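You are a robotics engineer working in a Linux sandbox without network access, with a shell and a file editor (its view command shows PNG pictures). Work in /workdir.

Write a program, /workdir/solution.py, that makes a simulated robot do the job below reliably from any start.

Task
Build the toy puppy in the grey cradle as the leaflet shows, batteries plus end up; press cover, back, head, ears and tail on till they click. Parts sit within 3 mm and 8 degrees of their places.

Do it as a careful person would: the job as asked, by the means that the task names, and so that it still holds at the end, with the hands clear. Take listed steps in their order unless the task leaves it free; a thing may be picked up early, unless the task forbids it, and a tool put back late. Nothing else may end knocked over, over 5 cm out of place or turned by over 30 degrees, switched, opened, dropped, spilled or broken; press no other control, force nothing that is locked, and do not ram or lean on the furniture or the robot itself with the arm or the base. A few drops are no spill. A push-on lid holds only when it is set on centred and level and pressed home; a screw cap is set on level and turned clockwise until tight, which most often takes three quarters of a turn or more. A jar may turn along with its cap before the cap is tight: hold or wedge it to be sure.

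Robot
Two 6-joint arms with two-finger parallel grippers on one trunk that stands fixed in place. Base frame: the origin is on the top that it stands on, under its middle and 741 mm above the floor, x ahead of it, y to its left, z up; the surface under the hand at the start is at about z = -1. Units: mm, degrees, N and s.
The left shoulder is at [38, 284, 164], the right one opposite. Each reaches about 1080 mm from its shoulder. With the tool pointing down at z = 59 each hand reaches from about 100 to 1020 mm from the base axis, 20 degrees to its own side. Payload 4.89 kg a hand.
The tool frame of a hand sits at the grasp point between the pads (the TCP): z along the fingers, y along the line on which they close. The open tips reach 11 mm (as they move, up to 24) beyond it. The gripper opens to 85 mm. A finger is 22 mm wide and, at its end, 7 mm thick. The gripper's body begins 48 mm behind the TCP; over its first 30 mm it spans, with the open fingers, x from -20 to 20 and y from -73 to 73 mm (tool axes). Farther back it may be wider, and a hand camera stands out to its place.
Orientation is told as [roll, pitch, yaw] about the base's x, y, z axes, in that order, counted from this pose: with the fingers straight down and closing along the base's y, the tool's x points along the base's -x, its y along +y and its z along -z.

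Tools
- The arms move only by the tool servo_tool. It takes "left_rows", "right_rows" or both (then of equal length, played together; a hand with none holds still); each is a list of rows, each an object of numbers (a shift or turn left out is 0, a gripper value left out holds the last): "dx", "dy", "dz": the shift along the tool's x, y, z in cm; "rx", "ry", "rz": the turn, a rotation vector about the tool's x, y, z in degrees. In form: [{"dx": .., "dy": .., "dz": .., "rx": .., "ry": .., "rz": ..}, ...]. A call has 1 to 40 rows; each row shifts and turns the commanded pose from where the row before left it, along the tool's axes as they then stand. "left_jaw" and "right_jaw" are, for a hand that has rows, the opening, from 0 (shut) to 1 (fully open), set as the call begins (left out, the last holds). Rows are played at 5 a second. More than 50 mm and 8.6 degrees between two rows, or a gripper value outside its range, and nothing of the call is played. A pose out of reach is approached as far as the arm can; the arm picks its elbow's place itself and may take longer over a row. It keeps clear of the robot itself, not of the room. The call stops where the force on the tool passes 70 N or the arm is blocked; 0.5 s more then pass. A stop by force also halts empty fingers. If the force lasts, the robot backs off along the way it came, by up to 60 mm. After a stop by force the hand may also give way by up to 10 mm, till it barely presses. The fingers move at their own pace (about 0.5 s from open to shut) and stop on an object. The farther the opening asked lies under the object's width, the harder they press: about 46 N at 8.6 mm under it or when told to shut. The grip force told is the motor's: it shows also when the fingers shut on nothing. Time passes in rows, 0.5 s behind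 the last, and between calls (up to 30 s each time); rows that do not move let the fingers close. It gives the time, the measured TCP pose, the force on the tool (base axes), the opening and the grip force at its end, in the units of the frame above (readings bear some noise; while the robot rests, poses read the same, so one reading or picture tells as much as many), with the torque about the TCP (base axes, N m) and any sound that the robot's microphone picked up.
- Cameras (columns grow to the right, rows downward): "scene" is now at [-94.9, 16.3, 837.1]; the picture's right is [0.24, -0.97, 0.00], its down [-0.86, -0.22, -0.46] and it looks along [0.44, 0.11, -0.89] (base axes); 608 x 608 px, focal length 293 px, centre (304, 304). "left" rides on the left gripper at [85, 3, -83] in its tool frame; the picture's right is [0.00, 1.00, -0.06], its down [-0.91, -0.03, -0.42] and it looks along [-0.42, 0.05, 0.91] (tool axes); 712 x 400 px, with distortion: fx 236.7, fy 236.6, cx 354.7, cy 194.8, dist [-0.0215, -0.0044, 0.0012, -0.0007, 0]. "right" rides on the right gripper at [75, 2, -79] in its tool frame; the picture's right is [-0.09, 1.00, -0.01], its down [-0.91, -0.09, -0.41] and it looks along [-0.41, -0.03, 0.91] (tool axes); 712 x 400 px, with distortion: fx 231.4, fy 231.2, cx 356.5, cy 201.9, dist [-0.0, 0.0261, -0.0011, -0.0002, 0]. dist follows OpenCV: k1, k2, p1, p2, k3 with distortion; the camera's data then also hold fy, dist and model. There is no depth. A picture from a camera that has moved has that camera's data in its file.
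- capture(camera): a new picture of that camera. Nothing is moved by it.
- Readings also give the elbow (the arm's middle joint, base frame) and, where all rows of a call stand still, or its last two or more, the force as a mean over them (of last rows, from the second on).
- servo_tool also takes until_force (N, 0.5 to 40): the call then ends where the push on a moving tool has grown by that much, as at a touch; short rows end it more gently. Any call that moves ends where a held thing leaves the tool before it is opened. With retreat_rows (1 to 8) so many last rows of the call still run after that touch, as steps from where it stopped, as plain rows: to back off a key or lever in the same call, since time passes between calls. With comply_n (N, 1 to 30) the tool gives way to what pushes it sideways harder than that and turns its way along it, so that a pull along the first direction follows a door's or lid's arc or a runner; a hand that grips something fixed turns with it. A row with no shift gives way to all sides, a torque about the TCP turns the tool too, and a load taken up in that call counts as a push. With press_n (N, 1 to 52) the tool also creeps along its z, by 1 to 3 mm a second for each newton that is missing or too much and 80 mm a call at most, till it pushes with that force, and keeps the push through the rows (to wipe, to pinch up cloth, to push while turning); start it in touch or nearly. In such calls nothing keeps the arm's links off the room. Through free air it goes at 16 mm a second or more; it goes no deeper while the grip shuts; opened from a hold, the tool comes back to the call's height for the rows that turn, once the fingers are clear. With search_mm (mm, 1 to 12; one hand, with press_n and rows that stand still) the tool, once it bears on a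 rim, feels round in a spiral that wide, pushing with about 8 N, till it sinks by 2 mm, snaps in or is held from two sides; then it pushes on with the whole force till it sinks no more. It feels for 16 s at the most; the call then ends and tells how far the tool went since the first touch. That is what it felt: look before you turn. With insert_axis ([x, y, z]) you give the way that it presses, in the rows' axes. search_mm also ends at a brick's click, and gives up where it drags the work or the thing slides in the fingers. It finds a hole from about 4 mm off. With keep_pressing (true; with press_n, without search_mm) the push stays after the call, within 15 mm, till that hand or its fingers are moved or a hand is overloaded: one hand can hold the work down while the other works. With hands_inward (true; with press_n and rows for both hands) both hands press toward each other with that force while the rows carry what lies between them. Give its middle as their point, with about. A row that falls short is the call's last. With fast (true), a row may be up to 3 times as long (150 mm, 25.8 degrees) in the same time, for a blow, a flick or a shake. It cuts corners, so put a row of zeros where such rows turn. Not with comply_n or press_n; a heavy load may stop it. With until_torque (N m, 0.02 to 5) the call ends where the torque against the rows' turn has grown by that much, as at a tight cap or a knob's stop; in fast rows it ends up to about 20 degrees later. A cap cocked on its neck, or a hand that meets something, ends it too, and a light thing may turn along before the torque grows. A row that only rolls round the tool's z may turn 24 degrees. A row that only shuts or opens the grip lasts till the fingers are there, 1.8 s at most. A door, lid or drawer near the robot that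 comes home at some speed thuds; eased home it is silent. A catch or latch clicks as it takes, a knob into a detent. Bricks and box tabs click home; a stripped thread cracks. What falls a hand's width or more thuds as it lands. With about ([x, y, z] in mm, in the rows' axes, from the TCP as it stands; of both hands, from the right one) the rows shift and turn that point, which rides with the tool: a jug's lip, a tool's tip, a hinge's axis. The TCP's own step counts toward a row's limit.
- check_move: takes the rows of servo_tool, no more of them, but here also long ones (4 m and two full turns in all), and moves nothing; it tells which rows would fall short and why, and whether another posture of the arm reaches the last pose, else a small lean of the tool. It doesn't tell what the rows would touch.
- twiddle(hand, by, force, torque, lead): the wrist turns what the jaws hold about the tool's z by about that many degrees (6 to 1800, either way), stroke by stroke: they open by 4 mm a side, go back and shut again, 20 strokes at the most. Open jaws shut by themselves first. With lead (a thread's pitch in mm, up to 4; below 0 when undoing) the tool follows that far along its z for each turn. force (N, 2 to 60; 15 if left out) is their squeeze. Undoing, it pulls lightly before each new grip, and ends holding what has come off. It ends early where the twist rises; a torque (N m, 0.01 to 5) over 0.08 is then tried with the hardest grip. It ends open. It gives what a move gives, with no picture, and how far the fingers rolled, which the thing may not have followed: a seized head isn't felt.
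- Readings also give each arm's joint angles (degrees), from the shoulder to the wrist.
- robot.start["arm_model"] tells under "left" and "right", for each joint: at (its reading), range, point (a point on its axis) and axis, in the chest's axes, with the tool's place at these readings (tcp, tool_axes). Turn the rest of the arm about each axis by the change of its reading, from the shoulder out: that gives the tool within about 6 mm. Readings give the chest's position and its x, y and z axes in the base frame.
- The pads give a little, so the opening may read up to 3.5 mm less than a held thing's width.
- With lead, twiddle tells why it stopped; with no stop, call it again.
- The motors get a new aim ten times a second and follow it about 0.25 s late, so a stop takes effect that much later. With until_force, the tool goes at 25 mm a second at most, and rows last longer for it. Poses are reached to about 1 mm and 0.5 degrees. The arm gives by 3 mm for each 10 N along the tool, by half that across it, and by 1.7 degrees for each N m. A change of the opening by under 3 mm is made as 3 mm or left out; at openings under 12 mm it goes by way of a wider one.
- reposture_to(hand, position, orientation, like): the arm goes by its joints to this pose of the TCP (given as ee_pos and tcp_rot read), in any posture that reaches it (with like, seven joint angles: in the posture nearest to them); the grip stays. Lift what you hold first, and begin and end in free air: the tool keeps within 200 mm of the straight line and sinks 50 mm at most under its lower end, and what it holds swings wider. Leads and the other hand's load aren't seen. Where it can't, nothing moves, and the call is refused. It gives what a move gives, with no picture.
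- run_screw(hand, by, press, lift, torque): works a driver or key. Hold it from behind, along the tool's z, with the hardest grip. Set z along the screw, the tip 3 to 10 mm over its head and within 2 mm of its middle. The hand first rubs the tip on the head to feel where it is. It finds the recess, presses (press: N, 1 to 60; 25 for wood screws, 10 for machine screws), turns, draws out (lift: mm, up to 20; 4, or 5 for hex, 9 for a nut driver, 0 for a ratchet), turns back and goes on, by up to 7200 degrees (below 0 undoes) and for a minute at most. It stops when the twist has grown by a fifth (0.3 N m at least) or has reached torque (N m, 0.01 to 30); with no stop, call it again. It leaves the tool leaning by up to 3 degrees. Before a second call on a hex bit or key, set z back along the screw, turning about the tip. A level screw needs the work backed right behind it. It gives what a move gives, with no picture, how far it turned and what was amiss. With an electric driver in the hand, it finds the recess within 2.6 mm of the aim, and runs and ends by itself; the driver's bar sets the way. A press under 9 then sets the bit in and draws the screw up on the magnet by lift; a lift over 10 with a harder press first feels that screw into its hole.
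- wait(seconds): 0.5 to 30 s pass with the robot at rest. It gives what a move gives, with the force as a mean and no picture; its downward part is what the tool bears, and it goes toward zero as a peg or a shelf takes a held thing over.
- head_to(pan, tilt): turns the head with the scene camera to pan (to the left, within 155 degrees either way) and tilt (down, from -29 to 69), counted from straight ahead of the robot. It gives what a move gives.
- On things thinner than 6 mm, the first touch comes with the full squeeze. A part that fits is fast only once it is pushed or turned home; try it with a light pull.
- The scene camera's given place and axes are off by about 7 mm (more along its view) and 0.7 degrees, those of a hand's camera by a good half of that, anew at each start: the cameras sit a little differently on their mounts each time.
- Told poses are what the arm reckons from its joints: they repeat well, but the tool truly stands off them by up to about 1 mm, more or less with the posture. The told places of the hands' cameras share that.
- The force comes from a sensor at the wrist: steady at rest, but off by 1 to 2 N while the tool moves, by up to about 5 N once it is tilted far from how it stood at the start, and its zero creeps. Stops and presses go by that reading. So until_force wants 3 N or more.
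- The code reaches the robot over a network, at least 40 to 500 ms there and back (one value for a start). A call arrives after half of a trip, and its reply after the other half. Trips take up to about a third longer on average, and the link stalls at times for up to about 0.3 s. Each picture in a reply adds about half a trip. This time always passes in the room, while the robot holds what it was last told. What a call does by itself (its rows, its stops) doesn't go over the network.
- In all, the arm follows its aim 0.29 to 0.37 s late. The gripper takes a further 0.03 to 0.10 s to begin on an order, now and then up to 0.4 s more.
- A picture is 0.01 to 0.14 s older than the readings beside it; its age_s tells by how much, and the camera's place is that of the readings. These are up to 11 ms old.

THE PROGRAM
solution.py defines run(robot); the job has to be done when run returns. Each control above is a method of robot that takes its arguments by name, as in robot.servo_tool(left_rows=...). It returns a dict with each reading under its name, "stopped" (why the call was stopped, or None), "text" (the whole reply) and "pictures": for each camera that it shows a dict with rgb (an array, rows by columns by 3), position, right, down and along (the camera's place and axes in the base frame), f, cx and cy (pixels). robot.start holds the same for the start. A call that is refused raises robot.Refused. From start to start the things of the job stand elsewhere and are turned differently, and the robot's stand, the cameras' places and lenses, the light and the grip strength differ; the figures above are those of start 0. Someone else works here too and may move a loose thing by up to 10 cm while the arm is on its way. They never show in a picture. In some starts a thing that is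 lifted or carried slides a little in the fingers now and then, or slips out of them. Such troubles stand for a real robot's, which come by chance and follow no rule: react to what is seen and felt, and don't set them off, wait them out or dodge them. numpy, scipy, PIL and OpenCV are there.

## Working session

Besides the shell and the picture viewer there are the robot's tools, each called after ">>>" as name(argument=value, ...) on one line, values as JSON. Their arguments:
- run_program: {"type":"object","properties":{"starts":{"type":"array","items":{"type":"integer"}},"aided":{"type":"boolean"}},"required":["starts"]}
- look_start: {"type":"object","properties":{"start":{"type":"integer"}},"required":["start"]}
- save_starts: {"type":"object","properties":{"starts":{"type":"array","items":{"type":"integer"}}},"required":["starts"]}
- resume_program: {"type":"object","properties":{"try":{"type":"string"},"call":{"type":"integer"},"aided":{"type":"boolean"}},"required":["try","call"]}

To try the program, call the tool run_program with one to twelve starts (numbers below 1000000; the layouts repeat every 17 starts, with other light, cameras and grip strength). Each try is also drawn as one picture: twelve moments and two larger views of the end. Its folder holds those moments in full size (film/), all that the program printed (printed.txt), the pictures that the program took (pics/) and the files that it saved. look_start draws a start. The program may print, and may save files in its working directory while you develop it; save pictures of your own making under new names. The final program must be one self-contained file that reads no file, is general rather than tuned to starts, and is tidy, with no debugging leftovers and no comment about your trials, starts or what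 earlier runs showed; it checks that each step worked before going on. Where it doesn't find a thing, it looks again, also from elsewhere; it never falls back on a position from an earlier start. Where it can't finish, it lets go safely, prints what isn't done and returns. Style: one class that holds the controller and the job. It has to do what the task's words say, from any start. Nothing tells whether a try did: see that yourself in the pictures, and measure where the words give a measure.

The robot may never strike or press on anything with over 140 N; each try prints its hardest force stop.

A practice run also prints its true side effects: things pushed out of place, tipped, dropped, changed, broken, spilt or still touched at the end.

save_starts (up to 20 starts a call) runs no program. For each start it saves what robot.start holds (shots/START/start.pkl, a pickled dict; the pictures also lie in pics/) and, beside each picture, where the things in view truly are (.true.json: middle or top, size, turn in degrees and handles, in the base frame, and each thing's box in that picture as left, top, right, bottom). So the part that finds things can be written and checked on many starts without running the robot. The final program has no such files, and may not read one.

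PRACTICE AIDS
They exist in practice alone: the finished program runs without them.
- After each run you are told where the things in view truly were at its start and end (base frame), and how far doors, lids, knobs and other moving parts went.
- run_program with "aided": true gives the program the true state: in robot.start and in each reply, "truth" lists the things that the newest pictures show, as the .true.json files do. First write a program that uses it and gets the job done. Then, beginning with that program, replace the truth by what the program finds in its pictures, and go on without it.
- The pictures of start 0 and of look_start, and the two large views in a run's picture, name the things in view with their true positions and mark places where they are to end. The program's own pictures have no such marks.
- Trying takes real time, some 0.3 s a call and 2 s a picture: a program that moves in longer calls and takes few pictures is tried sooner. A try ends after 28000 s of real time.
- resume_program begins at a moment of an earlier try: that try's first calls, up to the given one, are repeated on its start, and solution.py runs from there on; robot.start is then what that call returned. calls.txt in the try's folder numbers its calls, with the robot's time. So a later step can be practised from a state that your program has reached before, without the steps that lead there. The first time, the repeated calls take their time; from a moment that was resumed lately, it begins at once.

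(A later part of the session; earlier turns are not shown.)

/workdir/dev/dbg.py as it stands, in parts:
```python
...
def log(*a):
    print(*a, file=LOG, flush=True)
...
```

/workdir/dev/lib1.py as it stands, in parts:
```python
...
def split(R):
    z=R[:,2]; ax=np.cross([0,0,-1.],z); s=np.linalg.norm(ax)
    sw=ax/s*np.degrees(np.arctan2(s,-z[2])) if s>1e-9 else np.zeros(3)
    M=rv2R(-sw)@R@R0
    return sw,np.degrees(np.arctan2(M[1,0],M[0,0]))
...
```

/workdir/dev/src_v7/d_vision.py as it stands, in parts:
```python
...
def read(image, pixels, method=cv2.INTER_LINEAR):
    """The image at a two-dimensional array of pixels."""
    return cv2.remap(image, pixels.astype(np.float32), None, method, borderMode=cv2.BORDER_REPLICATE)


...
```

```bash
cd /workdir && python3 dev/sm.py runs/056_* | grep -v " LINE \| TRACK " | cut -c1-250; grep -n "^PLAN.*ear\|^INSERT" runs/056_start3039/log.txt | cut -c1-260 | tail -22; cat dev/probe.py; sed -n 1,80p dev/src/g_parts.py; sed -n 160,180p dev/src/b_models.py
```

```text
== runs/056_start3039
#94 battery INSERT touch:37.1 touch:37.2 touch:37.1 touch:37.1 touch:37.1 touch:37.0 touch:37.1 touch:36.9 touch:37.2 touch:36.9 touch:36.9 touch:37.1 touch:36.6 touch:37.0 touch:36.
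#94 battery INSERT touch:39.9 touch:40.1 touch:40.0 touch:40.1 touch:39.9 touch:40.1 touch:39.9 touch:39.8 touch:39.8 touch:39.8 touch:40.0 touch:39.8 touch:4.8 8(10):4.7 11(13):4.7 
worst [1.6 1.9 1.5] co23 ba22 ta23 he28 ea23 ea15
90:INSERT touch:0.2 8(6):0.1 1(1):0.7 [0.5 0.2]
98:PLAN #68 t192 cpu42 gearbox [295.1 278.7  -0. ] [  -0.    -0.  -100.1] left cost 0.1 [ 0.   2.3 67.9] lean [0. 0.] yaw 0.0  w 41.0 open 59.0
129:INSERT touch:0.4 8(7):0.3 1(1):0.4 [-0.6 -0.3]
203:INSERT touch:37.1 touch:37.2 touch:37.1 touch:37.1 touch:37.1 touch:37.0 touch:37.1 touch:36.9 touch:37.2 touch:36.9 touch:36.9 touch:37.1 touch:36.6 touch:37.0 touch:36.9 touch:36.6 touch:36.8 8(7):36.8 1(2):36.9 [-1.6 -1.2]
247:INSERT touch:39.9 touch:40.1 touch:40.0 touch:40.1 touch:39.9 touch:40.1 touch:39.9 touch:39.8 touch:39.8 touch:39.8 touch:40.0 touch:39.8 touch:4.8 8(10):4.7 11(13):4.7 14(16):4.5 18(20):4.4 22(22):2.2 22(24):1.2 1(6):1.3 [-3.  -0.9]
287:INSERT touch:0.6 8(7):0.6 1(1):0.6 [-0.   0.4]
332:INSERT touch:1.1 8(7):0.8 10(10):0.7 17(17):0.5 24(23):-0.7* 1(3):-0.5 [-0.5 -0.8]
372:INSERT touch:-0.2 8(7):-0.2 1(2):-0.2 [-0.5  0.1]
418:INSERT touch:0.0 8(7):0.0 1(1):0.0 [ 0.1 -0. ]
460:INSERT touch:0.3 8(7):0.3 1(1):0.3 [0.4 0.1]
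499:INSERT touch:0.1 8(8):0.1 1(1):0.1 [-0.1 -0.3]
540:INSERT touch:1.1 8(6):0.6 10(9):0.5 17(15):0.4 24(22):-0.4* 1(3):-0.2 [-0.4 -0.7]
583:INSERT touch:1.0 8(7):0.8 10(10):0.7 17(17):0.5 24(23):-0.6* 1(3):-0.5 [ 0.  -0.5]
621:INSERT touch:0.2 8(8):-0.0 1(2):0.1 [0.4 0.6]
662:INSERT touch:8.3 8(7):7.7 10(9):7.1 17(15):5.2 24(23):4.0 31(28):-0.4* 1(4):0.1 [ 0.1 -0.1]
670:PLAN #471 t1095 cpu116 ear [ 245.7 -336.7   -0.1] [  -0.    -0.  -144.7] right cost 10.3 [-4.7  0.  31.2] lean [  0. -12.] yaw 0.0  w 21.4 open 39.4
703:INSERT touch:0.8 8(7):0.6 10(9):0.5 17(16):0.3 24(23):-0.5* 1(4):-0.2 [ 0.4 -0. ]
711:PLAN #501 t1164 cpu119 ear [ 203.  -328.7   -0.1] [ 0.   0.  72.4] right cost 8.6 [  0.  -10.   29.2] lean [45.  0.] yaw -90.0  w 13.4 open 31.4
742:INSERT touch:2.0 8(7):1.8 10(9):1.6 17(15):0.2* 1(3):0.4 [0.2 0. ]
def run(robot):
    print(robot.start['text'][:2500])
    for c in ('scene','left','right'): robot.capture(camera=c)


# ---------------------------------------------------------------- the kit and its leaflet

def grips(points, depths, ways, width, penalty=0.0):
    """Where the pads may bear on a part and how far the tips then reach past; the first are the best."""
    return [Record(point=np.array(point), axes=axes, depth=depth, width=width, penalty=penalty + 1.5 * min(i, 2) + j)
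            for (i, point), (j, depth), axes in itertools.product(enumerate(points), enumerate(depths), ways)]


def kind(period, entry, match, holds, spare=(), crown=None, outward=0, rim=None):
    """What the builder knows of a sort of part.

    period: the turn after which it looks the same; entry: how far above its place it meets its seat;
    rim: the height below which it is inside;
    match: how well its model has to suit the pictures; spare: grips that only serve to move it;
    crown: where to press on it, if it clicks; outward: the side from which it has to come.
    """
    return Record(period=period, entry=entry, match=match, grips=holds, spare=list(spare),
                  crown=crown, outward=outward, rim=rim or entry - 2.5)


def leg_kind(outward):
    return kind(360, 14, 0.19, grips([(0, 0, HIP)], (6, 3.5, 2), ALONG, 30),
                grips([(0, -3.1 * outward, HIP)], (9, 5), ACROSS, 18.2), outward=outward, rim=6)


TILTS = 0, 12, -12, 25, -25, 38, -38, 45, -45, 52, -52
ROUND = 20
ACROSS, ALONG, AROUND = ([turn(z=yaw) for yaw in yaws] for yaws in ((0, 180), (90, -90), range(0, 360, ROUND)))
TOP_TO_FOOT = turn(x=90), turn(x=-90)
KINDS = {
    'belly': kind(360, 14, 0.22,
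                  grips([(-5, 0, 25), (-28, 0, 23), (28, 0, 23)], (8, 4), ACROSS, 58)
                  + grips([(0, 0, 33)], (9, 5), ALONG, 45, 12),
                  grips([(66, 0, 20), (-66, 0, 20)], (6, 2), ACROSS, 58, 3)
                  + grips([(x, y, 15) for x in (0, 66) for y in (24, -24)], (12, 7), TOP_TO_FOOT, 29.9)),
    'gearbox': kind(360, 37, 0.2,
                    grips([(0, 2.2, 58)], (14, 8), ACROSS, 39.9),
                    grips([(x, 2.2, z) for z in (55, 20) for x in (25, -25)], (10,), ACROSS, 39.9, 2)
                    + grips([(x, 2.2, 37.5) for x in (0, 25, -25)], (6, 0), TOP_TO_FOOT, 75)),
    'battery': kind(ROUND, 34, 0.2,
                    grips([(0, 0, 45)], (8, 5, 2), AROUND, 14.2),
                    grips([(0, 0, 25), (0, 0, 10)], (8, 5, 2), ACROSS, 14.2)),
    'cover': kind(180, 16, 0.33,
                  grips([(0, 0, 13)], (9, 5, 2), ACROSS, 40) + grips([(0, 0, 13)], (9, 5, 2), ALONG, 23),
                  grips([(x, 0, z) for z in (13, 6) for x in (5, -5)], (5, 2), ACROSS, 40)
                  + grips([(0, y, z) for z in (13, 6) for y in (12, -12)], (5, 2), ALONG, 23), (0, 0, 19)),
    'left leg': leg_kind(1),
    'right leg': leg_kind(-1),
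    'back': kind(360, 7, 0.26,
                 grips([(0, 0, 38), (-20, 0, 38), (20, 0, 38)], (14, 7), ACROSS, 58),
                 grips([(55, 0, 74)], (8, 4), ALONG, 14, 5) + grips([(62, 0, 34), (-62, 0, 34)], (8,), ACROSS, 58, 3)
                 + grips([(x, y, 31) for x in (0, 25, -30) for y in (14, -14)], (10,), TOP_TO_FOOT, 62), (0, 0, 62)),
    'tail': kind(360, 8, 0.3,
                 grips([(0, 0, 9)], (6, 3), ACROSS, 18.4) + grips([(-0.5, 0, 15)], (4,), ACROSS, 17, 6),
                 grips([(0, 0, 9), (0, 0, 17)], (6, 3), AROUND, 17.5, 1), (-13, 0, 47)),
    'collar': kind(ROUND, 22, 0.19,
                   grips([(0, 0, 7)], (5, 2.5, 1), AROUND, 34)),
    'head': kind(360, 12, 0.23,
                 grips([(0, 0, 23)], (10, 5), ACROSS, 54),
                 grips([(-3, 0, 25.9)], (5, -4), TOP_TO_FOOT, 51.8, 3), (3, 0, 52)),
    'ear': kind(180, 7, 0.23,
                grips([(0, 0, 9)], (6, 3), ALONG, 13) + grips([(0, 0, 15)], (3.5,), ALONG, 12.3, 5)
                + grips([(0, 0, 9)], (6, 3, 1.5), ACROSS, 20.8, 6),
                grips([(0, 0, 14), (0, 0, 18)], (4, 2), ACROSS, 19.5, 5), (0, 0, 30))}

LEAFLET = [Record(name=name, base=base, place=np.array(place)) for name, base, place in (
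    ('belly', 'cradle', (0, 0, RAIL)), ('gearbox', 'belly', (17.4, -2, 4.8)),
    ('battery', 'belly', (-63, 8.6, 3.5)), ('battery', 'belly', (-63, -8.6, 3.5)),
    ('cover', 'belly', (-63, 0, 37.7)),
    ('left leg', 'belly', (52, 35.6, -40.3)), ('left leg', 'belly', (-52, 35.6, -40.3)),
    ('right leg', 'belly', (52, -35.6, -40.3)), ('right leg', 'belly', (-52, -35.6, -40.3)),
    ('back', 'belly', (0, 0, 30)), ('tail', 'back', (-60, 0, 62)), ('collar', 'back', (55, 0, 62)),
    ('head', 'back', (55, 0, 72)), ('ear', 'head', (-3, 13, 44.9)), ('ear', 'head', (-3, -13, 44.9)))]


def rests(name, mesh):
    """The attitudes in which a part may lie, from upright to upside down."""
    sides = [turn(y=-90), turn(y=90), turn(x=90), turn(x=-90)][::{360: 1, 180: 2, ROUND: 4}[KINDS[name].period]]
    return [spindle(profile, 'red', steps=28, ends=(False, False))]


def head_solids():
    skull = ((19, 19.4, 0), (25.3, 24.6, 7), (27.4, 26.6, 15), (27.4, 27.1, 23), (27.1, 27, 31),
             (24.8, 25.9, 39), (20.4, 23.2, 44.9))
    snout = (16.3, 11.8, 24), (14.9, 11.4, 38), (12.6, 9.2, 45.1)
    return [loft([oval(a, b, z, power=3, steps=28) for a, b, z in skull], 'tan'),
            *[peg(-3, y, 2.5, 4, 44.9, 51.8, 1, 1.7) for y in (13, -13)],
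            placed(turn(z=90) @ turn(x=90),
                   loft([oval(a, b, x, 0, 14.8, power=3) for a, b, x in snout], 'cream')),
            bead(46.3, 0, 19.7), bead(24.1, 10.5, 32.6), bead(24.1, -10.5, 32.6)]


def ear_solids():
    rings = (6.5, 9.3, 0), (6.5, 10.4, 8), (5.7, 9.6, 16), (4.3, 6.4, 24), (2.5, 2.9, 30)
    return [loft([oval(a, b, z, power=3.2, steps=24) for a, b, z in rings], 'brown')]


RAIL = 40.9
HIP = 61.8
```

```bash
cd /workdir && sed -n 136,175p runs/056_start3039/log.txt | cut -c1-200; sed -n 203,222p runs/056_start3039/log.txt | cut -c1-200; cat > dev/probe2.py <<'P'
def run(robot):
    s=robot.start
    print({k:s[k] for k in s if k.startswith('right') and 'joint' not in k and 'elbow' not in k}, s.get('heard'), s.get('stopped'))
    for c in ('left','right'): robot.capture(camera=c)
P
cp dev/probe2.py solution.py
```

```text
STATE work battery 94
PLAN #94 t254 cpu50 battery [ 368.5 -191.7    0. ] [0. 0. 0.] right cost 0.2 [ 0.   0.  62.4] lean [0. 0.] yaw 0.0  w 14.6 open 32.6
   #95 t261 l 19 [400. 560. 360.] lean [0. 0.] yaw 0.0 err [-0.1  0.6 -1.1] F [-0.41  0.45  0.46] w 76.8    
   #96 t267 r 26 [ 368.5 -191.7   97.4] lean [0. 0.] yaw 0.0 err [ 0.3 -0.3 -0.3] F [ 0.45  0.2  -0.21] w 76.4    
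   look s034 right #97
   fit battery s034 x [-0.3  0.2  0.   0.   0.   0. ] m 2.00 
   cand battery [([368.0, -191.0, 26.0], 1.0, 1.95)]
   fit left leg s034 x [-0.2  0.3  0.   0.   0.  -0. ] m 2.79 
   fit right leg s034 x [-0.3  0.2  0.   0.   0.   0.6] m 2.94 
   fit tail s034 x [-0.2  0.5  0.   0.   0.   1.5] m 1.61 
   fit battery s034 x [-0.5  0.3  0.   0.   0.   0. ] m 1.94 
   fit cover s034 x [-0.2  0.2  0.   0.   0.   0.4] m 1.59 
   #98 t269 r 1 [ 368.1 -191.5   93.1] lean [0. 0.] yaw 0.0 err [-0.1 -0.5 -0.4] F [0.6 0.2 0.1] w 32.5    
   #99 t272 r 7 [ 368.1 -191.5   62.4] lean [0. 0.] yaw 0.0 err [-0.   0.6  0.8] F [ 0.3  0.1 -0.1] w 32.5 {'until_force': 5}   
   look s035 right #100
   fit battery s035 x [ 0.5 -0.5  0.   0.   0.   0. ] m 1.64 
   #101 t273 r 2 [ 368.1 -190.9   63.2] lean [-0.3  0.2] yaw -0.3 err [0.  0.1 0.1] F [ 0.4   0.12 -0.08] w 14.4    
   #102 t275 r 4 [ 368.1 -190.8   63.3] lean [-0.3  0.1] yaw -0.3 err [ 0.  -0.1  0. ] F [ 0.35  0.12 -0.05] w 14.4    
   #103 t277 r 3 [ 368.1 -190.9   75.3] lean [-0.3  0.1] yaw -0.3 err [-0.3  0.   0.2] F [ 0.4  0.  -1.3] w 14.4 {'until_force': 20}   
   #104 t278 r 2 [ 367.8 -190.9   85.5] lean [-0.3  0.2] yaw -0.3 err [-0.2  0.1 -0.2] F [ 0.7  0.  -1.2] w 14.4    
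   look s036 right #105
   track battery first 1.92 best 1.94   [0. 0. 0.] [-0. -0. -0.]
   #106 t282 r 12 [324.6 -47.4 168.8] lean [0.  0.1] yaw 9.3 err [-0.5 -0.5  0.2] F [ 0.38  0.36 -0.39] w 14.4    
   look s037 right #107
   track battery first 1.88 best 1.88   [0. 0. 0.] [-0. -0. -0.]
   #108 t285 r 3 [324.6 -47.4 158.8] lean [0.  0.1] yaw 9.3 err [0.2 0.5 0.5] F [ 0.2 -0.3 -0.1] w 14.4 {'until_force': 5}   
   look s038 right #109
   #110 t292 l 24 [422.7  50.2 252.7] lean [-31.8  31.8] yaw -135.0 err [ 2.2 -0.3  0.5] F [-2.31 -0.48 -0.6 ] w 76.8    
   look s039 left #111
   battery s038,s039 x [-0.3 -0.2  0.6  0.2 -0.  -0. ] m 1.74 slack [-0.7  0.   0.3]
LINE [1.58, 1.27, 1.74, 1.02, 1.43] [ 2.2 -0.2 -1.9] [ 0.2 -0.  -0. ]
   #112 t295 r 6 [326.1 -46.8 149.2] lean [0.1 0.1] yaw 9.4 err [-0.1 -0.4  0. ] F [ 0.7 -0.1  0. ] w 14.4 {'until_force': 5}   
   #113 t297 r 24 [326.1 -46.8 106.3] lean [0.1 0.1] yaw 9.4 err [-0.3  0.4 41.1] F [0.5 0.1 0.7] w 14.4 {'until_force': 5} NOT stopped in row 5 (right hand): FORCE; the commanded pose now lies on the
   #114 t298 r 1 [326.1 -46.8 149.9] lean [0.1 0.1] yaw 9.4 err [-0.6  0.3 -0.2] F [ 0.5 -0.2 -0.4] w 14.4 {'until_force': 5}   
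   #115 t300 r 24 [325.7 -46.4 106.3] lean [0.1 0.1] yaw 9.4 err [ 0.6 -0.2 41.2] F [0.6 0.1 0.3] w 14.4 {'until_force': 5} NOT stopped in row 6 (right hand): FORCE; the commanded pose now lies on the
   #116 t301 r 1 [325.7 -46.4 150. ] lean [0.1 0.1] yaw 9.4 err [ 0.7 -0.1  0. ] F [ 0.5 -0.1 -0.4] w 14.4 {'until_force': 5}   
   #117 t303 r 24 [326.2 -47.6 106.3] lean [0.1 0.1] yaw 9.4 err [ 0.2 -0.  41.1] F [0.  0.5 0.9] w 14.4 {'until_force': 5} NOT stopped in row 6 (right hand): FORCE; the commanded pose now lies on the
   #118 t304 r 1 [326.2 -47.6 149.9] lean [0.1 0.1] yaw 9.4 err [0.2 0.1 0.3] F [ 0.4  0.2 -0.7] w 14.4 {'until_force': 5}   
   #119 t306 r 24 [326.7 -46.1 106.3] lean [0.1 0.1] yaw 9.4 err [-0.5 -0.2 41.1] F [0.6 0.1 0.5] w 14.4 {'until_force': 5} NOT stopped in row 6 (right hand): FORCE; the commanded pose now lies on the
   #120 t307 r 1 [326.7 -46.1 149.9] lean [0.1 0.1] yaw 9.4 err [-0.4 -0.4 -0.2] F [ 0.3  0.1 -0.7] w 14.4 {'until_force': 5}   
INSERT touch:37.1 touch:37.2 touch:37.1 touch:37.1 touch:37.1 touch:37.0 touch:37.1 touch:36.9 touch:37.2 touch:36.9 touch:36.9 touch:37.1 touch:36.6 touch:37.0 touch:36.9 touch:36.6 touch:36.8 8(7):3
   #148 t354 r 4 [324.5 -48.  159.3] lean [0.1 0. ] yaw 9.1 err [-0.4 -0.2 -0.8] F [ 0.   0.6 -1.1] w 14.4    
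   #149 t355 r 1 [324.8 -46.9 159.3] lean [ 0.1 -0.1] yaw 9.5 err [ 0.4 -0.1  0.1] F [ 0.   0.4 -0.9] w 14.4    
   look s040 right #150
   track battery first 1.75 best 1.84   [0. 0. 0.] [0. 0. 0.]
   #151 t357 r 1 [326.8 -46.9 156.9] lean [0.2 0.1] yaw 9.3 err [-0.5 -0.3  0.2] F [ 0.2 -0.1 -0.6] w 14.4 {'until_force': 5}   
   look s041 right #152
   #153 t361 l 7 [393.6  71.6 252.9] lean [-39.   22.5] yaw -120.0 err [-0.1  0.5 -0.1] F [-1.72  0.31 -1.47] w 76.8    
   look s042 left #154
   battery s041,s042 x [-0.7  0.1 -0.5  0.2  1.8  0. ] m 1.61 slack [-0.8  0.1  0.3]
LINE [1.45, 1.44, 1.61, 1.46, 1.47] [ 1.8  0.1 -3.1] [0.2 1.8 0. ]
   #155 t364 r 6 [327.3 -46.7 146.2] lean [ 0.7 -1.6] yaw 9.4 err [0.5 0.7 1. ] F [ 0.1 -0.6  2.8] w 14.4 {'until_force': 5}   
   #156 t366 r 24 [327.3 -46.7 103.2] lean [ 0.7 -1.6] yaw 9.4 err [ 0.  -0.  43.9] F [0.2 0.6 0.3] w 14.4 {'until_force': 5} NOT stopped in row 5 (right hand): FORCE; the commanded pose now lies on t
   #157 t367 r 1 [327.3 -46.7 149.6] lean [ 0.7 -1.6] yaw 9.4 err [-0.3 -0.2  0.1] F [ 0.  -0.1 -1. ] w 14.4 {'until_force': 5}   
   #158 t368 r 26 [326.9 -46.3 103.2] lean [ 0.7 -1.6] yaw 9.4 err [ 0.5  0.7 44.1] F [ 0.1  0.  -0.2] w 14.4 {'until_force': 5} NOT stopped in row 5 (right hand): FORCE; the commanded pose now lies o
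   #159 t370 r 1 [326.9 -46.3 149.8] lean [ 0.7 -1.6] yaw 9.4 err [0.4 0.6 0.2] F [ 0.1  0.1 -1.1] w 14.4 {'until_force': 5}   
   #160 t372 r 26 [327.4 -47.4 103.2] lean [ 0.7 -1.6] yaw 9.4 err [-0.3 -0.6 44. ] F [0.3 0.1 0.3] w 14.4 {'until_force': 5} NOT stopped in row 6 (right hand): FORCE; the commanded pose now lies on t
   #161 t373 r 1 [327.4 -47.4 149.7] lean [ 0.7 -1.6] yaw 9.4 err [-0.4 -0.6 -0.1] F [ 0.3 -0.2 -1.2] w 14.4 {'until_force': 5}   
   #162 t375 r 27 [327.9 -45.9 103.2] lean [ 0.7 -1.6] yaw 9.4 err [ 0.5  0.2 44.1] F [0.  0.1 0.1] w 14.4 {'until_force': 5} NOT stopped in row 7 (right hand): FORCE; the commanded pose now lies on t
   #163 t376 r 1 [327.9 -45.9 149.8] lean [ 0.7 -1.6] yaw 9.4 err [0.3 0.3 0.2] F [ 0.  -0.1 -1.1] w 14.4 {'until_force': 5}   
```

>>> resume_program(try="055_start3039", call=420)

```text
start 3039: the program ran to its end; ended at 1017 s after 2 calls; force stops 0; side effects: pp ear2 is still touched; picture: runs/057_start3039/film.png
truly, at the start (base frame, mm): belly shell middle [224.0, 330.0, 21.0], turned 89.0 degrees; tested gearbox middle [298.0, 278.0, 40.0], turned -10.0 degrees; green battery middle [369.0, -148.0, 25.0], turned 179.0 degrees; green battery middle [368.0, -192.0, 25.0], turned -143.0 degrees; left leg middle [282.0, -171.0, 39.0], turned 87.0 degrees; left leg middle [194.0, -281.0, 39.0], turned 46.0 degrees; right leg middle [185.0, -192.0, 39.0], turned 98.0 degrees; right leg middle [286.0, -263.0, 39.0], turned 37.0 degrees; red collar middle [384.0, -366.0, 5.0], turned 156.0 degrees; battery cover middle [371.0, -252.0, 10.0], turned -168.0 degrees; back shell middle [409.0, 315.0, 43.0], turned 87.0 degrees; puppy head middle [326.0, 380.0, 26.0], turned -15.0 degrees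; brown ear middle [246.0, -338.0, 15.0], turned 34.0 degrees; puppy tail middle [316.0, -353.0, 24.0], turned 134.0 degrees; puppy leaflet middle [642.0, -73.0, 118.0], turned -98.0 degrees
truly, at the end (base frame, mm): belly shell middle [334.0, 17.0, 66.0], turned -90.0 degrees; left leg middle [299.0, 75.0, 43.0], turned -92.0 degrees; left leg middle [299.0, -33.0, 43.0], turned -91.0 degrees; right leg middle [370.0, -33.0, 43.0], turned -90.0 degrees; right leg middle [370.0, 74.0, 43.0], turned -90.0 degrees; red collar middle [334.0, 74.0, 144.0], turned 66.0 degrees; back shell middle [334.0, 17.0, 119.0], turned -90.0 degrees; puppy head middle [334.0, 85.0, 176.0], turned -90.0 degrees; brown ear middle [203.0, -330.0, 15.0], turned -107.0 degrees; brown ear middle [322.0, 69.0, 218.0], turned 92.0 degrees; puppy tail middle [334.0, -48.0, 164.0], turned -90.0 degrees; body tray middle [310.0, 325.0, 2.0], turned -93.0 degrees; puppy leaflet middle [642.0, -73.0, 118.0], turned -98.0 degrees; limb tray middle [288.0, -266.0, 2.0], turned -87.0 degrees
{'right_ee_pos': [321.9, 73.4, 234.6], 'right_tcp_rot': [0.6, 11.0, 89.4], 'right_contact_force': [-0.1, 1.0, 1.0], 'right_wrist_torque': [-0.1, 0.01, 0.0], 'right_grip_width': 21.3, 'right_grasp_force': 50.5} None stopped in row 9 (right hand): the force on the tool changed by as much as was asked; the commanded pose now lies on the row's line, as far along as the tool got
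```

>>> resume_program(try="055_start3039", call=423)

```text
start 3039: the program ran to its end; ended at 1024 s after 2 calls; force stops 0; side effects: pp ear2 is still touched; picture: runs/058_start3039/film.png
truly, at the start (base frame, mm): belly shell middle [224.0, 330.0, 21.0], turned 89.0 degrees; tested gearbox middle [298.0, 278.0, 40.0], turned -10.0 degrees; green battery middle [369.0, -148.0, 25.0], turned 179.0 degrees; green battery middle [368.0, -192.0, 25.0], turned -143.0 degrees; left leg middle [282.0, -171.0, 39.0], turned 87.0 degrees; left leg middle [194.0, -281.0, 39.0], turned 46.0 degrees; right leg middle [185.0, -192.0, 39.0], turned 98.0 degrees; right leg middle [286.0, -263.0, 39.0], turned 37.0 degrees; red collar middle [384.0, -366.0, 5.0], turned 156.0 degrees; battery cover middle [371.0, -252.0, 10.0], turned -168.0 degrees; back shell middle [409.0, 315.0, 43.0], turned 87.0 degrees; puppy head middle [326.0, 380.0, 26.0], turned -15.0 degrees; brown ear middle [246.0, -338.0, 15.0], turned 34.0 degrees; puppy tail middle [316.0, -353.0, 24.0], turned 134.0 degrees; puppy leaflet middle [642.0, -73.0, 118.0], turned -98.0 degrees
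truly, at the end (base frame, mm): belly shell middle [334.0, 17.0, 66.0], turned -91.0 degrees; left leg middle [299.0, 75.0, 43.0], turned -92.0 degrees; left leg middle [299.0, -33.0, 43.0], turned -91.0 degrees; right leg middle [370.0, -33.0, 43.0], turned -90.0 degrees; right leg middle [370.0, 74.0, 43.0], turned -90.0 degrees; red collar middle [335.0, 74.0, 144.0], turned 66.0 degrees; back shell middle [334.0, 17.0, 119.0], turned -90.0 degrees; puppy head middle [335.0, 86.0, 176.0], turned -90.0 degrees; brown ear middle [203.0, -330.0, 15.0], turned -107.0 degrees; brown ear middle [322.0, 69.0, 218.0], turned 92.0 degrees; puppy tail middle [334.0, -48.0, 164.0], turned -90.0 degrees; body tray middle [310.0, 325.0, 2.0], turned -93.0 degrees; puppy leaflet middle [642.0, -73.0, 118.0], turned -98.0 degrees; limb tray middle [288.0, -266.0, 2.0], turned -87.0 degrees
{'right_ee_pos': [321.6, 73.7, 234.3], 'right_tcp_rot': [0.5, 10.8, 89.4], 'right_contact_force': [-2.2, 0.3, 14.6], 'right_mean force': [-2.12, 0.38, 14.53], 'right_wrist_torque': [-0.09, 0.03, 0.01], 'right_grip_width': 21.3, 'right_grasp_force': 50.0} None None
```

>>> resume_program(try="055_start3039", call=426)

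```text
start 3039: the program ran to its end; ended at 1031 s after 2 calls; force stops 0; side effects: pp ear2 is still touched; picture: runs/059_start3039/film.png
truly, at the start (base frame, mm): belly shell middle [224.0, 330.0, 21.0], turned 89.0 degrees; tested gearbox middle [298.0, 278.0, 40.0], turned -10.0 degrees; green battery middle [369.0, -148.0, 25.0], turned 179.0 degrees; green battery middle [368.0, -192.0, 25.0], turned -143.0 degrees; left leg middle [282.0, -171.0, 39.0], turned 87.0 degrees; left leg middle [194.0, -281.0, 39.0], turned 46.0 degrees; right leg middle [185.0, -192.0, 39.0], turned 98.0 degrees; right leg middle [286.0, -263.0, 39.0], turned 37.0 degrees; red collar middle [384.0, -366.0, 5.0], turned 156.0 degrees; battery cover middle [371.0, -252.0, 10.0], turned -168.0 degrees; back shell middle [409.0, 315.0, 43.0], turned 87.0 degrees; puppy head middle [326.0, 380.0, 26.0], turned -15.0 degrees; brown ear middle [246.0, -338.0, 15.0], turned 34.0 degrees; puppy tail middle [316.0, -353.0, 24.0], turned 134.0 degrees; puppy leaflet middle [642.0, -73.0, 118.0], turned -98.0 degrees
truly, at the end (base frame, mm): belly shell middle [334.0, 17.0, 66.0], turned -91.0 degrees; left leg middle [299.0, 75.0, 43.0], turned -92.0 degrees; left leg middle [299.0, -32.0, 43.0], turned -91.0 degrees; right leg middle [370.0, -33.0, 43.0], turned -90.0 degrees; right leg middle [370.0, 74.0, 43.0], turned -90.0 degrees; red collar middle [335.0, 75.0, 144.0], turned 66.0 degrees; back shell middle [334.0, 17.0, 119.0], turned -90.0 degrees; puppy head middle [334.0, 86.0, 176.0], turned -91.0 degrees; brown ear middle [203.0, -330.0, 15.0], turned -107.0 degrees; brown ear middle [321.0, 70.0, 218.0], turned 92.0 degrees; puppy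 tail middle [334.0, -47.0, 164.0], turned -90.0 degrees; body tray middle [310.0, 325.0, 2.0], turned -93.0 degrees; puppy leaflet middle [642.0, -73.0, 118.0], turned -98.0 degrees; limb tray middle [288.0, -266.0, 2.0], turned -87.0 degrees
{'right_ee_pos': [321.1, 73.9, 234.0], 'right_tcp_rot': [0.3, 10.8, 89.3], 'right_contact_force': [-0.8, -0.3, 21.7], 'right_mean force': [-1.37, -0.61, 22.39], 'right_wrist_torque': [-0.12, 0.0, 0.01], 'right_grip_width': 21.3, 'right_grasp_force': 50.0} None None
```

>>> resume_program(try="055_start3039", call=430)

```text
start 3039: the program ran to its end; ended at 1041 s after 2 calls; force stops 0; side effects: pp ear2 is still touched; picture: runs/060_start3039/film.png
truly, at the start (base frame, mm): belly shell middle [224.0, 330.0, 21.0], turned 89.0 degrees; tested gearbox middle [298.0, 278.0, 40.0], turned -10.0 degrees; green battery middle [369.0, -148.0, 25.0], turned 179.0 degrees; green battery middle [368.0, -192.0, 25.0], turned -143.0 degrees; left leg middle [282.0, -171.0, 39.0], turned 87.0 degrees; left leg middle [194.0, -281.0, 39.0], turned 46.0 degrees; right leg middle [185.0, -192.0, 39.0], turned 98.0 degrees; right leg middle [286.0, -263.0, 39.0], turned 37.0 degrees; red collar middle [384.0, -366.0, 5.0], turned 156.0 degrees; battery cover middle [371.0, -252.0, 10.0], turned -168.0 degrees; back shell middle [409.0, 315.0, 43.0], turned 87.0 degrees; puppy head middle [326.0, 380.0, 26.0], turned -15.0 degrees; brown ear middle [246.0, -338.0, 15.0], turned 34.0 degrees; puppy tail middle [316.0, -353.0, 24.0], turned 134.0 degrees; puppy leaflet middle [642.0, -73.0, 118.0], turned -98.0 degrees
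truly, at the end (base frame, mm): belly shell middle [334.0, 17.0, 66.0], turned -91.0 degrees; left leg middle [299.0, 75.0, 43.0], turned -91.0 degrees; left leg middle [299.0, -32.0, 43.0], turned -91.0 degrees; right leg middle [370.0, -33.0, 43.0], turned -90.0 degrees; right leg middle [370.0, 74.0, 43.0], turned -90.0 degrees; red collar middle [335.0, 75.0, 144.0], turned 65.0 degrees; back shell middle [334.0, 17.0, 119.0], turned -90.0 degrees; puppy head middle [335.0, 86.0, 176.0], turned -91.0 degrees; brown ear middle [203.0, -330.0, 15.0], turned -107.0 degrees; brown ear middle [321.0, 70.0, 218.0], turned 92.0 degrees; puppy tail middle [334.0, -47.0, 164.0], turned -90.0 degrees; body tray middle [310.0, 325.0, 2.0], turned -93.0 degrees; puppy leaflet middle [642.0, -73.0, 118.0], turned -98.0 degrees; limb tray middle [288.0, -266.0, 2.0], turned -87.0 degrees
{'right_ee_pos': [321.1, 74.1, 233.9], 'right_tcp_rot': [0.3, 10.8, 89.3], 'right_contact_force': [-2.2, -2.1, 31.1], 'right_mean force': [-1.9, -2.17, 31.41], 'right_wrist_torque': [-0.18, 0.01, 0.03], 'right_grip_width': 21.3, 'right_grasp_force': 50.0} None None
```

>>> resume_program(try="055_start3039", call=434)

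```text
start 3039: the program ran to its end; ended at 1051 s after 2 calls; force stops 0; side effects: pp ear2 is still touched; picture: runs/061_start3039/film.png
truly, at the start (base frame, mm): belly shell middle [224.0, 330.0, 21.0], turned 89.0 degrees; tested gearbox middle [298.0, 278.0, 40.0], turned -10.0 degrees; green battery middle [369.0, -148.0, 25.0], turned 179.0 degrees; green battery middle [368.0, -192.0, 25.0], turned -143.0 degrees; left leg middle [282.0, -171.0, 39.0], turned 87.0 degrees; left leg middle [194.0, -281.0, 39.0], turned 46.0 degrees; right leg middle [185.0, -192.0, 39.0], turned 98.0 degrees; right leg middle [286.0, -263.0, 39.0], turned 37.0 degrees; red collar middle [384.0, -366.0, 5.0], turned 156.0 degrees; battery cover middle [371.0, -252.0, 10.0], turned -168.0 degrees; back shell middle [409.0, 315.0, 43.0], turned 87.0 degrees; puppy head middle [326.0, 380.0, 26.0], turned -15.0 degrees; brown ear middle [246.0, -338.0, 15.0], turned 34.0 degrees; puppy tail middle [316.0, -353.0, 24.0], turned 134.0 degrees; puppy leaflet middle [642.0, -73.0, 118.0], turned -98.0 degrees
truly, at the end (base frame, mm): belly shell middle [334.0, 17.0, 66.0], turned -91.0 degrees; left leg middle [299.0, 75.0, 43.0], turned -91.0 degrees; left leg middle [299.0, -32.0, 43.0], turned -91.0 degrees; right leg middle [370.0, -33.0, 43.0], turned -90.0 degrees; right leg middle [371.0, 74.0, 43.0], turned -90.0 degrees; red collar middle [335.0, 74.0, 144.0], turned 66.0 degrees; back shell middle [334.0, 17.0, 119.0], turned -90.0 degrees; puppy head middle [335.0, 85.0, 176.0], turned -91.0 degrees; brown ear middle [203.0, -330.0, 15.0], turned -107.0 degrees; brown ear middle [320.0, 67.0, 218.0], turned 92.0 degrees; puppy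 tail middle [334.0, -48.0, 164.0], turned -90.0 degrees; body tray middle [310.0, 325.0, 2.0], turned -93.0 degrees; puppy leaflet middle [642.0, -73.0, 118.0], turned -98.0 degrees; limb tray middle [288.0, -266.0, 2.0], turned -87.0 degrees
{'right_ee_pos': [320.2, 72.4, 233.6], 'right_tcp_rot': [0.6, 11.0, 89.4], 'right_contact_force': [-0.4, 0.4, 3.0], 'right_mean force': [-0.28, -0.17, 10.36], 'right_wrist_torque': [-0.09, -0.02, 0.02], 'right_grip_width': 21.3, 'right_grasp_force': 50.0} None None
```

```bash
cd /workdir && cat > /tmp/ln.py <<'P'
import glob,re,ast,numpy as np
rows=[]
for f in sorted(glob.glob('runs/0[2-5]*/log.txt')):
    L=open(f).read().split('\n')
    for i,l in enumerate(L):
        if l.startswith('LINE ['):
            m=re.match(r'LINE (\[.*?\]) (\[.*?\]) (\[.*?\])',l)
            ms=ast.literal_eval(m.group(1)); sh=np.array(m.group(2)[1:-1].split(),float); ro=np.array(m.group(3)[1:-1].split(),float)
            kind=L[i-1].split(' s')[0].strip()
            ins=next((x for x in L[i+1:] if x.startswith(('INSERT','TROUBLE','LINE'))),'')
            rows.append((f.split('/')[1],kind,ms,sh,ro,ins))
print(len(rows), sum(len(r[2])==5 for r in rows))
for r in rows:
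    if len(r[2])==5 and (np.linalg.norm(r[3])>1.9):
        t=re.findall(r'touch:(-?[\d.]+)',r[5]); 
        print(r[0][:3],r[0][9:],r[1][:7],r[2],'lead %.2f'%(max(r[2][1:])/r[2][0]),r[3],r[4],'n',len(t),r[5][-34:] if t else r[5][:12])
P
python3 /tmp/ln.py
```

```text
1438 1397
020 1 ear [2.5, 2.56, 2.21, 2.45, 0.97] lead 1.02 [-1.5  0.3  1.4] [-0.1  0.1 -0.1] n 1 3 24(23):-0.7* 1(4):-0.4 [0.3 0.3]
020 13 collar [1.87, 1.97, 1.77, 1.82, 1.47] lead 1.05 [-1.3  0.   1.4] [ 0.1 -0.7 -0. ] n 1 .2 8(7):-1.4 1(2):-1.4 [-0.7  0.6]
020 4 right l [1.98, 1.62, 2.07, 1.21, 2.03] lead 1.05 [ 0.2  0.4 -1.9] [-2.9  0.4  0.3] n 1 .3 8(8):-0.4 1(1):-0.3 [ 0.1 -0.2]
020 4 ear [1.58, 1.68, 1.16, 1.36, 1.31] lead 1.06 [-2.2 -0.   1.3] [-0.3 -2.1  0.1] n 15 22(18):-0.2* 1(3):-0.0 [-0.1 -0.4]
020 7 collar [2.05, 2.07, 1.72, 1.93, 1.42] lead 1.01 [-1.5 -0.2  1.4] [-0.3  1.2  0. ] n 1 .5 8(8):-0.7 1(2):-0.6 [ 0.6 -0.4]
021 39 battery [1.74, 1.54, 2.05, 1.39, 1.69] lead 1.18 [ 1.7  0.  -1.7] [-0.4 -1.  -0. ] n 1 .1 22(21):2.0 1(3):2.1 [-0.4  0.7]
022 43 battery [1.43, 1.45, 1.68, 0.99, 1.35] lead 1.17 [ 2.4 -0.2 -1.8] [ 0.2 -0.3  0. ] n 5 :1.9 8(8):1.8 1(2):1.8 [-0.1 -0.5]
023 38 collar [2.19, 2.25, 2.12, 2.16, 1.35] lead 1.03 [-1.3 -0.   1.8] [ 0.  -0.8  0. ] n 1 ch:1.0 8(8):0.9 1(3):1.0 [0.2 0.1]
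023 39 gearbox [1.12, 1.13, 0.79, 1.2, 0.73] lead 1.07 [-4.4 -0.3  5.3] [-0.9  0.8 -0.8] n 1 10.8 8(1):1.1 1(1):1.6 [-0.4 -0.8]
023 39 battery [1.65, 1.52, 2.0, 1.47, 1.48] lead 1.21 [ 1.8  0.3 -1.2] [-0.7 -0.8  0. ] n 1 :1.6 8(8):1.6 1(2):1.6 [-0.5 -0.3]
023 50 battery [2.11, 1.93, 2.28, 1.46, 1.9] lead 1.08 [ 1.9 -0.4 -2.1] [ 0.  -0.3 -0. ] n 1 .7 22(21):2.6 1(4):2.7 [-0.8  0.1]
024 52 battery [1.91, 1.93, 1.64, 1.69, 1.32] lead 1.01 [0.3 0.4 2.2] [-0.2 -0.9 -0. ] n 1 :0.7 8(8):0.7 1(2):0.7 [-1.3 -1.1]
024 55 battery [1.9, 1.52, 2.02, 1.37, 1.61] lead 1.06 [ 1.1 -0.2 -1.7] [ 0.  -0.6  0. ] n 1 :1.9 8(7):1.9 1(2):1.9 [-0.4  0.3]
024 56 collar [2.29, 2.43, 2.2, 2.32, 1.96] lead 1.06 [-0.9 -0.3  2. ] [ 0.1 -1.6  0. ] n 1 -1.7 8(8):-2.2 1(2):-2.1 [1.1 0.4]
024 57 battery [1.44, 1.43, 1.55, 1.22, 0.91] lead 1.08 [ 1.7  0.1 -1.3] [-0.3 -0.7  0. ] n 1 :1.6 8(8):1.6 1(2):1.6 [-0.9 -0.1]
025 100 battery [1.84, 1.49, 1.96, 1.16, 1.58] lead 1.07 [ 1.6 -0.2 -2. ] [ 0.1 -0.3 -0. ] n 1 :1.8 8(7):1.7 1(1):1.8 [-0.3 -0.5]
025 102 cover [1.72, 1.72, 1.57, 1.61, 0.98] lead 1.00 [-0.1 -0.4  2.1] [0.2 0.8 0.5] n 1 1 24(22):0.1* 1(4):0.2 [ 0.1 -0.2]
025 107 tail [1.8, 1.79, 1.37, 1.59, 0.66] lead 0.99 [-0.9 -0.   2.1] [ 0.2 -0.3 -0. ] n 1 38(37):-0.3* 1(6):-0.1 [ 0.5 -0.1]
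025 108 ear [1.71, 1.86, 1.58, 1.37, 1.02] lead 1.09 [-1.7  0.1  2.2] [ 0.4  1.4 -0. ] n 1 17(16):-2.2* 1(3):-2.0 [ 0.4 -0.1]
025 108 ear [1.96, 2.0, 1.27, 1.57, 1.2] lead 1.02 [ 0.3 -0.1  2.6] [ 0.2 -0.4  0.3] n 1 1 17(16):0.1* 1(3):0.3 [ 0.1 -0.6]
027 110 battery [1.66, 1.84, 1.91, 1.62, 1.61] lead 1.15 [ 2.1 -0.  -2.5] [ 0.  -0.7  0. ] n 5 .5 22(21):2.4 1(3):2.5 [-1.1 -0.8]
034 129 ear [2.36, 2.52, 1.63, 1.75, 1.13] lead 1.07 [-1.5  0.3  2.2] [ 0.   1.2 -0.5] n 1 24(23):-0.6* 1(3):-0.3 [-0.3  0.3]
034 129 ear [2.32, 2.43, 1.57, 1.83, 1.35] lead 1.05 [-1.4  0.3  1.6] [-0.1  0.8 -2.2] n 2 5 17(16):-0.8* 1(2):-0.6 [0.5 0.3]
034 130 battery [1.89, 1.47, 2.07, 1.41, 1.47] lead 1.10 [ 1.8 -0.3 -2.1] [ 0.3 -1.1  0. ] n 2 .3 22(22):2.3 1(4):2.3 [-1.8 -0.4]
034 130 collar [1.22, 1.08, 1.29, 1.05, 1.0] lead 1.06 [ 1.3  0.1 -1.9] [ 0.2 -0.3 -0. ] n 1 ch:0.8 8(7):0.5 1(2):0.6 [1.  0.6]
034 131 battery [1.63, 1.55, 1.76, 1.1, 1.59] lead 1.08 [ 1.5 -0.1 -2.3] [ 0.1 -0.7  0. ] n 1 .0 22(22):1.9 1(4):2.1 [ 1.2 -0.4]
034 132 gearbox [1.44, 1.13, 1.9, 1.02, 0.86] lead 1.32 [ 0.2 -1.3  1.7] [-1.9 -3.  -0.7] n 1 :5.0 14(12):0.1 1(2):0.4 [0.4 0.7]
034 134 right l [2.73, 2.74, 2.61, 2.72, 1.05] lead 1.00 [-0.7 -0.3  1.8] [-0.1  0.  -0.5] n 1 :1.7 8(8):1.7 1(2):1.7 [ 0.5 -0.2]
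034 135 ear [2.17, 2.33, 1.86, 1.76, 1.26] lead 1.07 [-1.6  0.2  2.5] [-0.3  0.3  0.4] n 1 .5 17(16):-2.1 1(4):-1.1 [0.2 0.6]
036 145 battery [1.6, 1.53, 1.84, 1.3, 1.52] lead 1.15 [ 2.5 -0.1 -2.1] [-0.1 -0.7  0. ] n 8 :2.1 8(8):2.0 1(2):2.1 [-0.8 -0.7]
038 2004 right l [2.52, 2.54, 2.42, 2.48, 1.38] lead 1.01 [-0.7 -0.   1.8] [-0.1 -0.3 -0.2] n 1 :0.6 8(8):0.5 1(3):0.6 [-0.1 -0. ]
044 3005 battery [1.69, 1.36, 1.82, 1.19, 1.58] lead 1.08 [ 2.2 -0.1 -2.2] [-0.1 -0.3  0. ] n 2 .2 18(18):2.0 1(3):2.0 [-1.7 -0.3]
046 3017 battery [1.49, 1.37, 1.58, 1.08, 1.08] lead 1.06 [ 1.9 -0.1 -1.8] [-0.2 -0.8 -0. ] n 1 :2.1 8(7):2.0 1(2):2.1 [-0.3 -0.2]
054 3025 left le [2.24, 2.23, 2.19, 2.15, 1.96] lead 1.00 [-1.4  0.1  1.3] [-0.4 -0.2  0.8] n 1 ch:0.3 8(7):0.3 1(2):0.3 [0.3 0.8]
054 3025 tail [1.36, 1.46, 1.02, 1.25, 0.81] lead 1.07 [-1.7  0.2  1.8] [ 0.3 -0.3  1.5] n 1 8 17(16):0.4* 1(3):0.7 [-0.2  0.3]
054 3028 cover [1.67, 1.23, 1.77, 1.02, 1.42] lead 1.06 [ 1.   0.4 -2.6] [ 0.2 -0.5 -0.1] n 1 2 24(23):1.2* 1(4):1.5 [-0.2  0.3]
054 3031 ear [2.06, 2.13, 1.2, 1.89, 1.13] lead 1.03 [-0.5 -0.2  2.3] [ 0.5 -0.   2.3] n 1 4 24(22):-0.6* 1(4):-0.3 [0.4 0.4]
054 3032 battery [1.52, 1.33, 1.7, 1.15, 1.42] lead 1.12 [ 1.8 -0.  -2.6] [-0.  -0.4  0. ] n 5 .1 22(22):1.3 1(4):1.7 [-2.   0.6]
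054 3032 battery [1.71, 1.82, 1.75, 1.48, 1.36] lead 1.06 [-2.2  0.1  2.5] [ 0.1  1.7 -0. ] n 4 -1.8 8(7):-1.8 1(2):-1.8 [0.  0.4]
054 3034 battery [2.36, 1.79, 2.54, 1.27, 1.97] lead 1.08 [ 1.7  0.2 -2.3] [-0.  -0.9  0. ] n 1 .6 22(22):2.5 1(4):2.6 [-1.4  0.1]
056 3039 battery [1.58, 1.27, 1.74, 1.02, 1.43] lead 1.10 [ 2.2 -0.2 -1.9] [ 0.2 -0.  -0. ] n 17 .8 8(7):36.8 1(2):36.9 [-1.6 -1.2]
056 3039 battery [1.45, 1.44, 1.61, 1.46, 1.47] lead 1.11 [ 1.8  0.1 -3.1] [0.2 1.8 0. ] n 13 .2 22(24):1.2 1(6):1.3 [-3.  -0.9]
```

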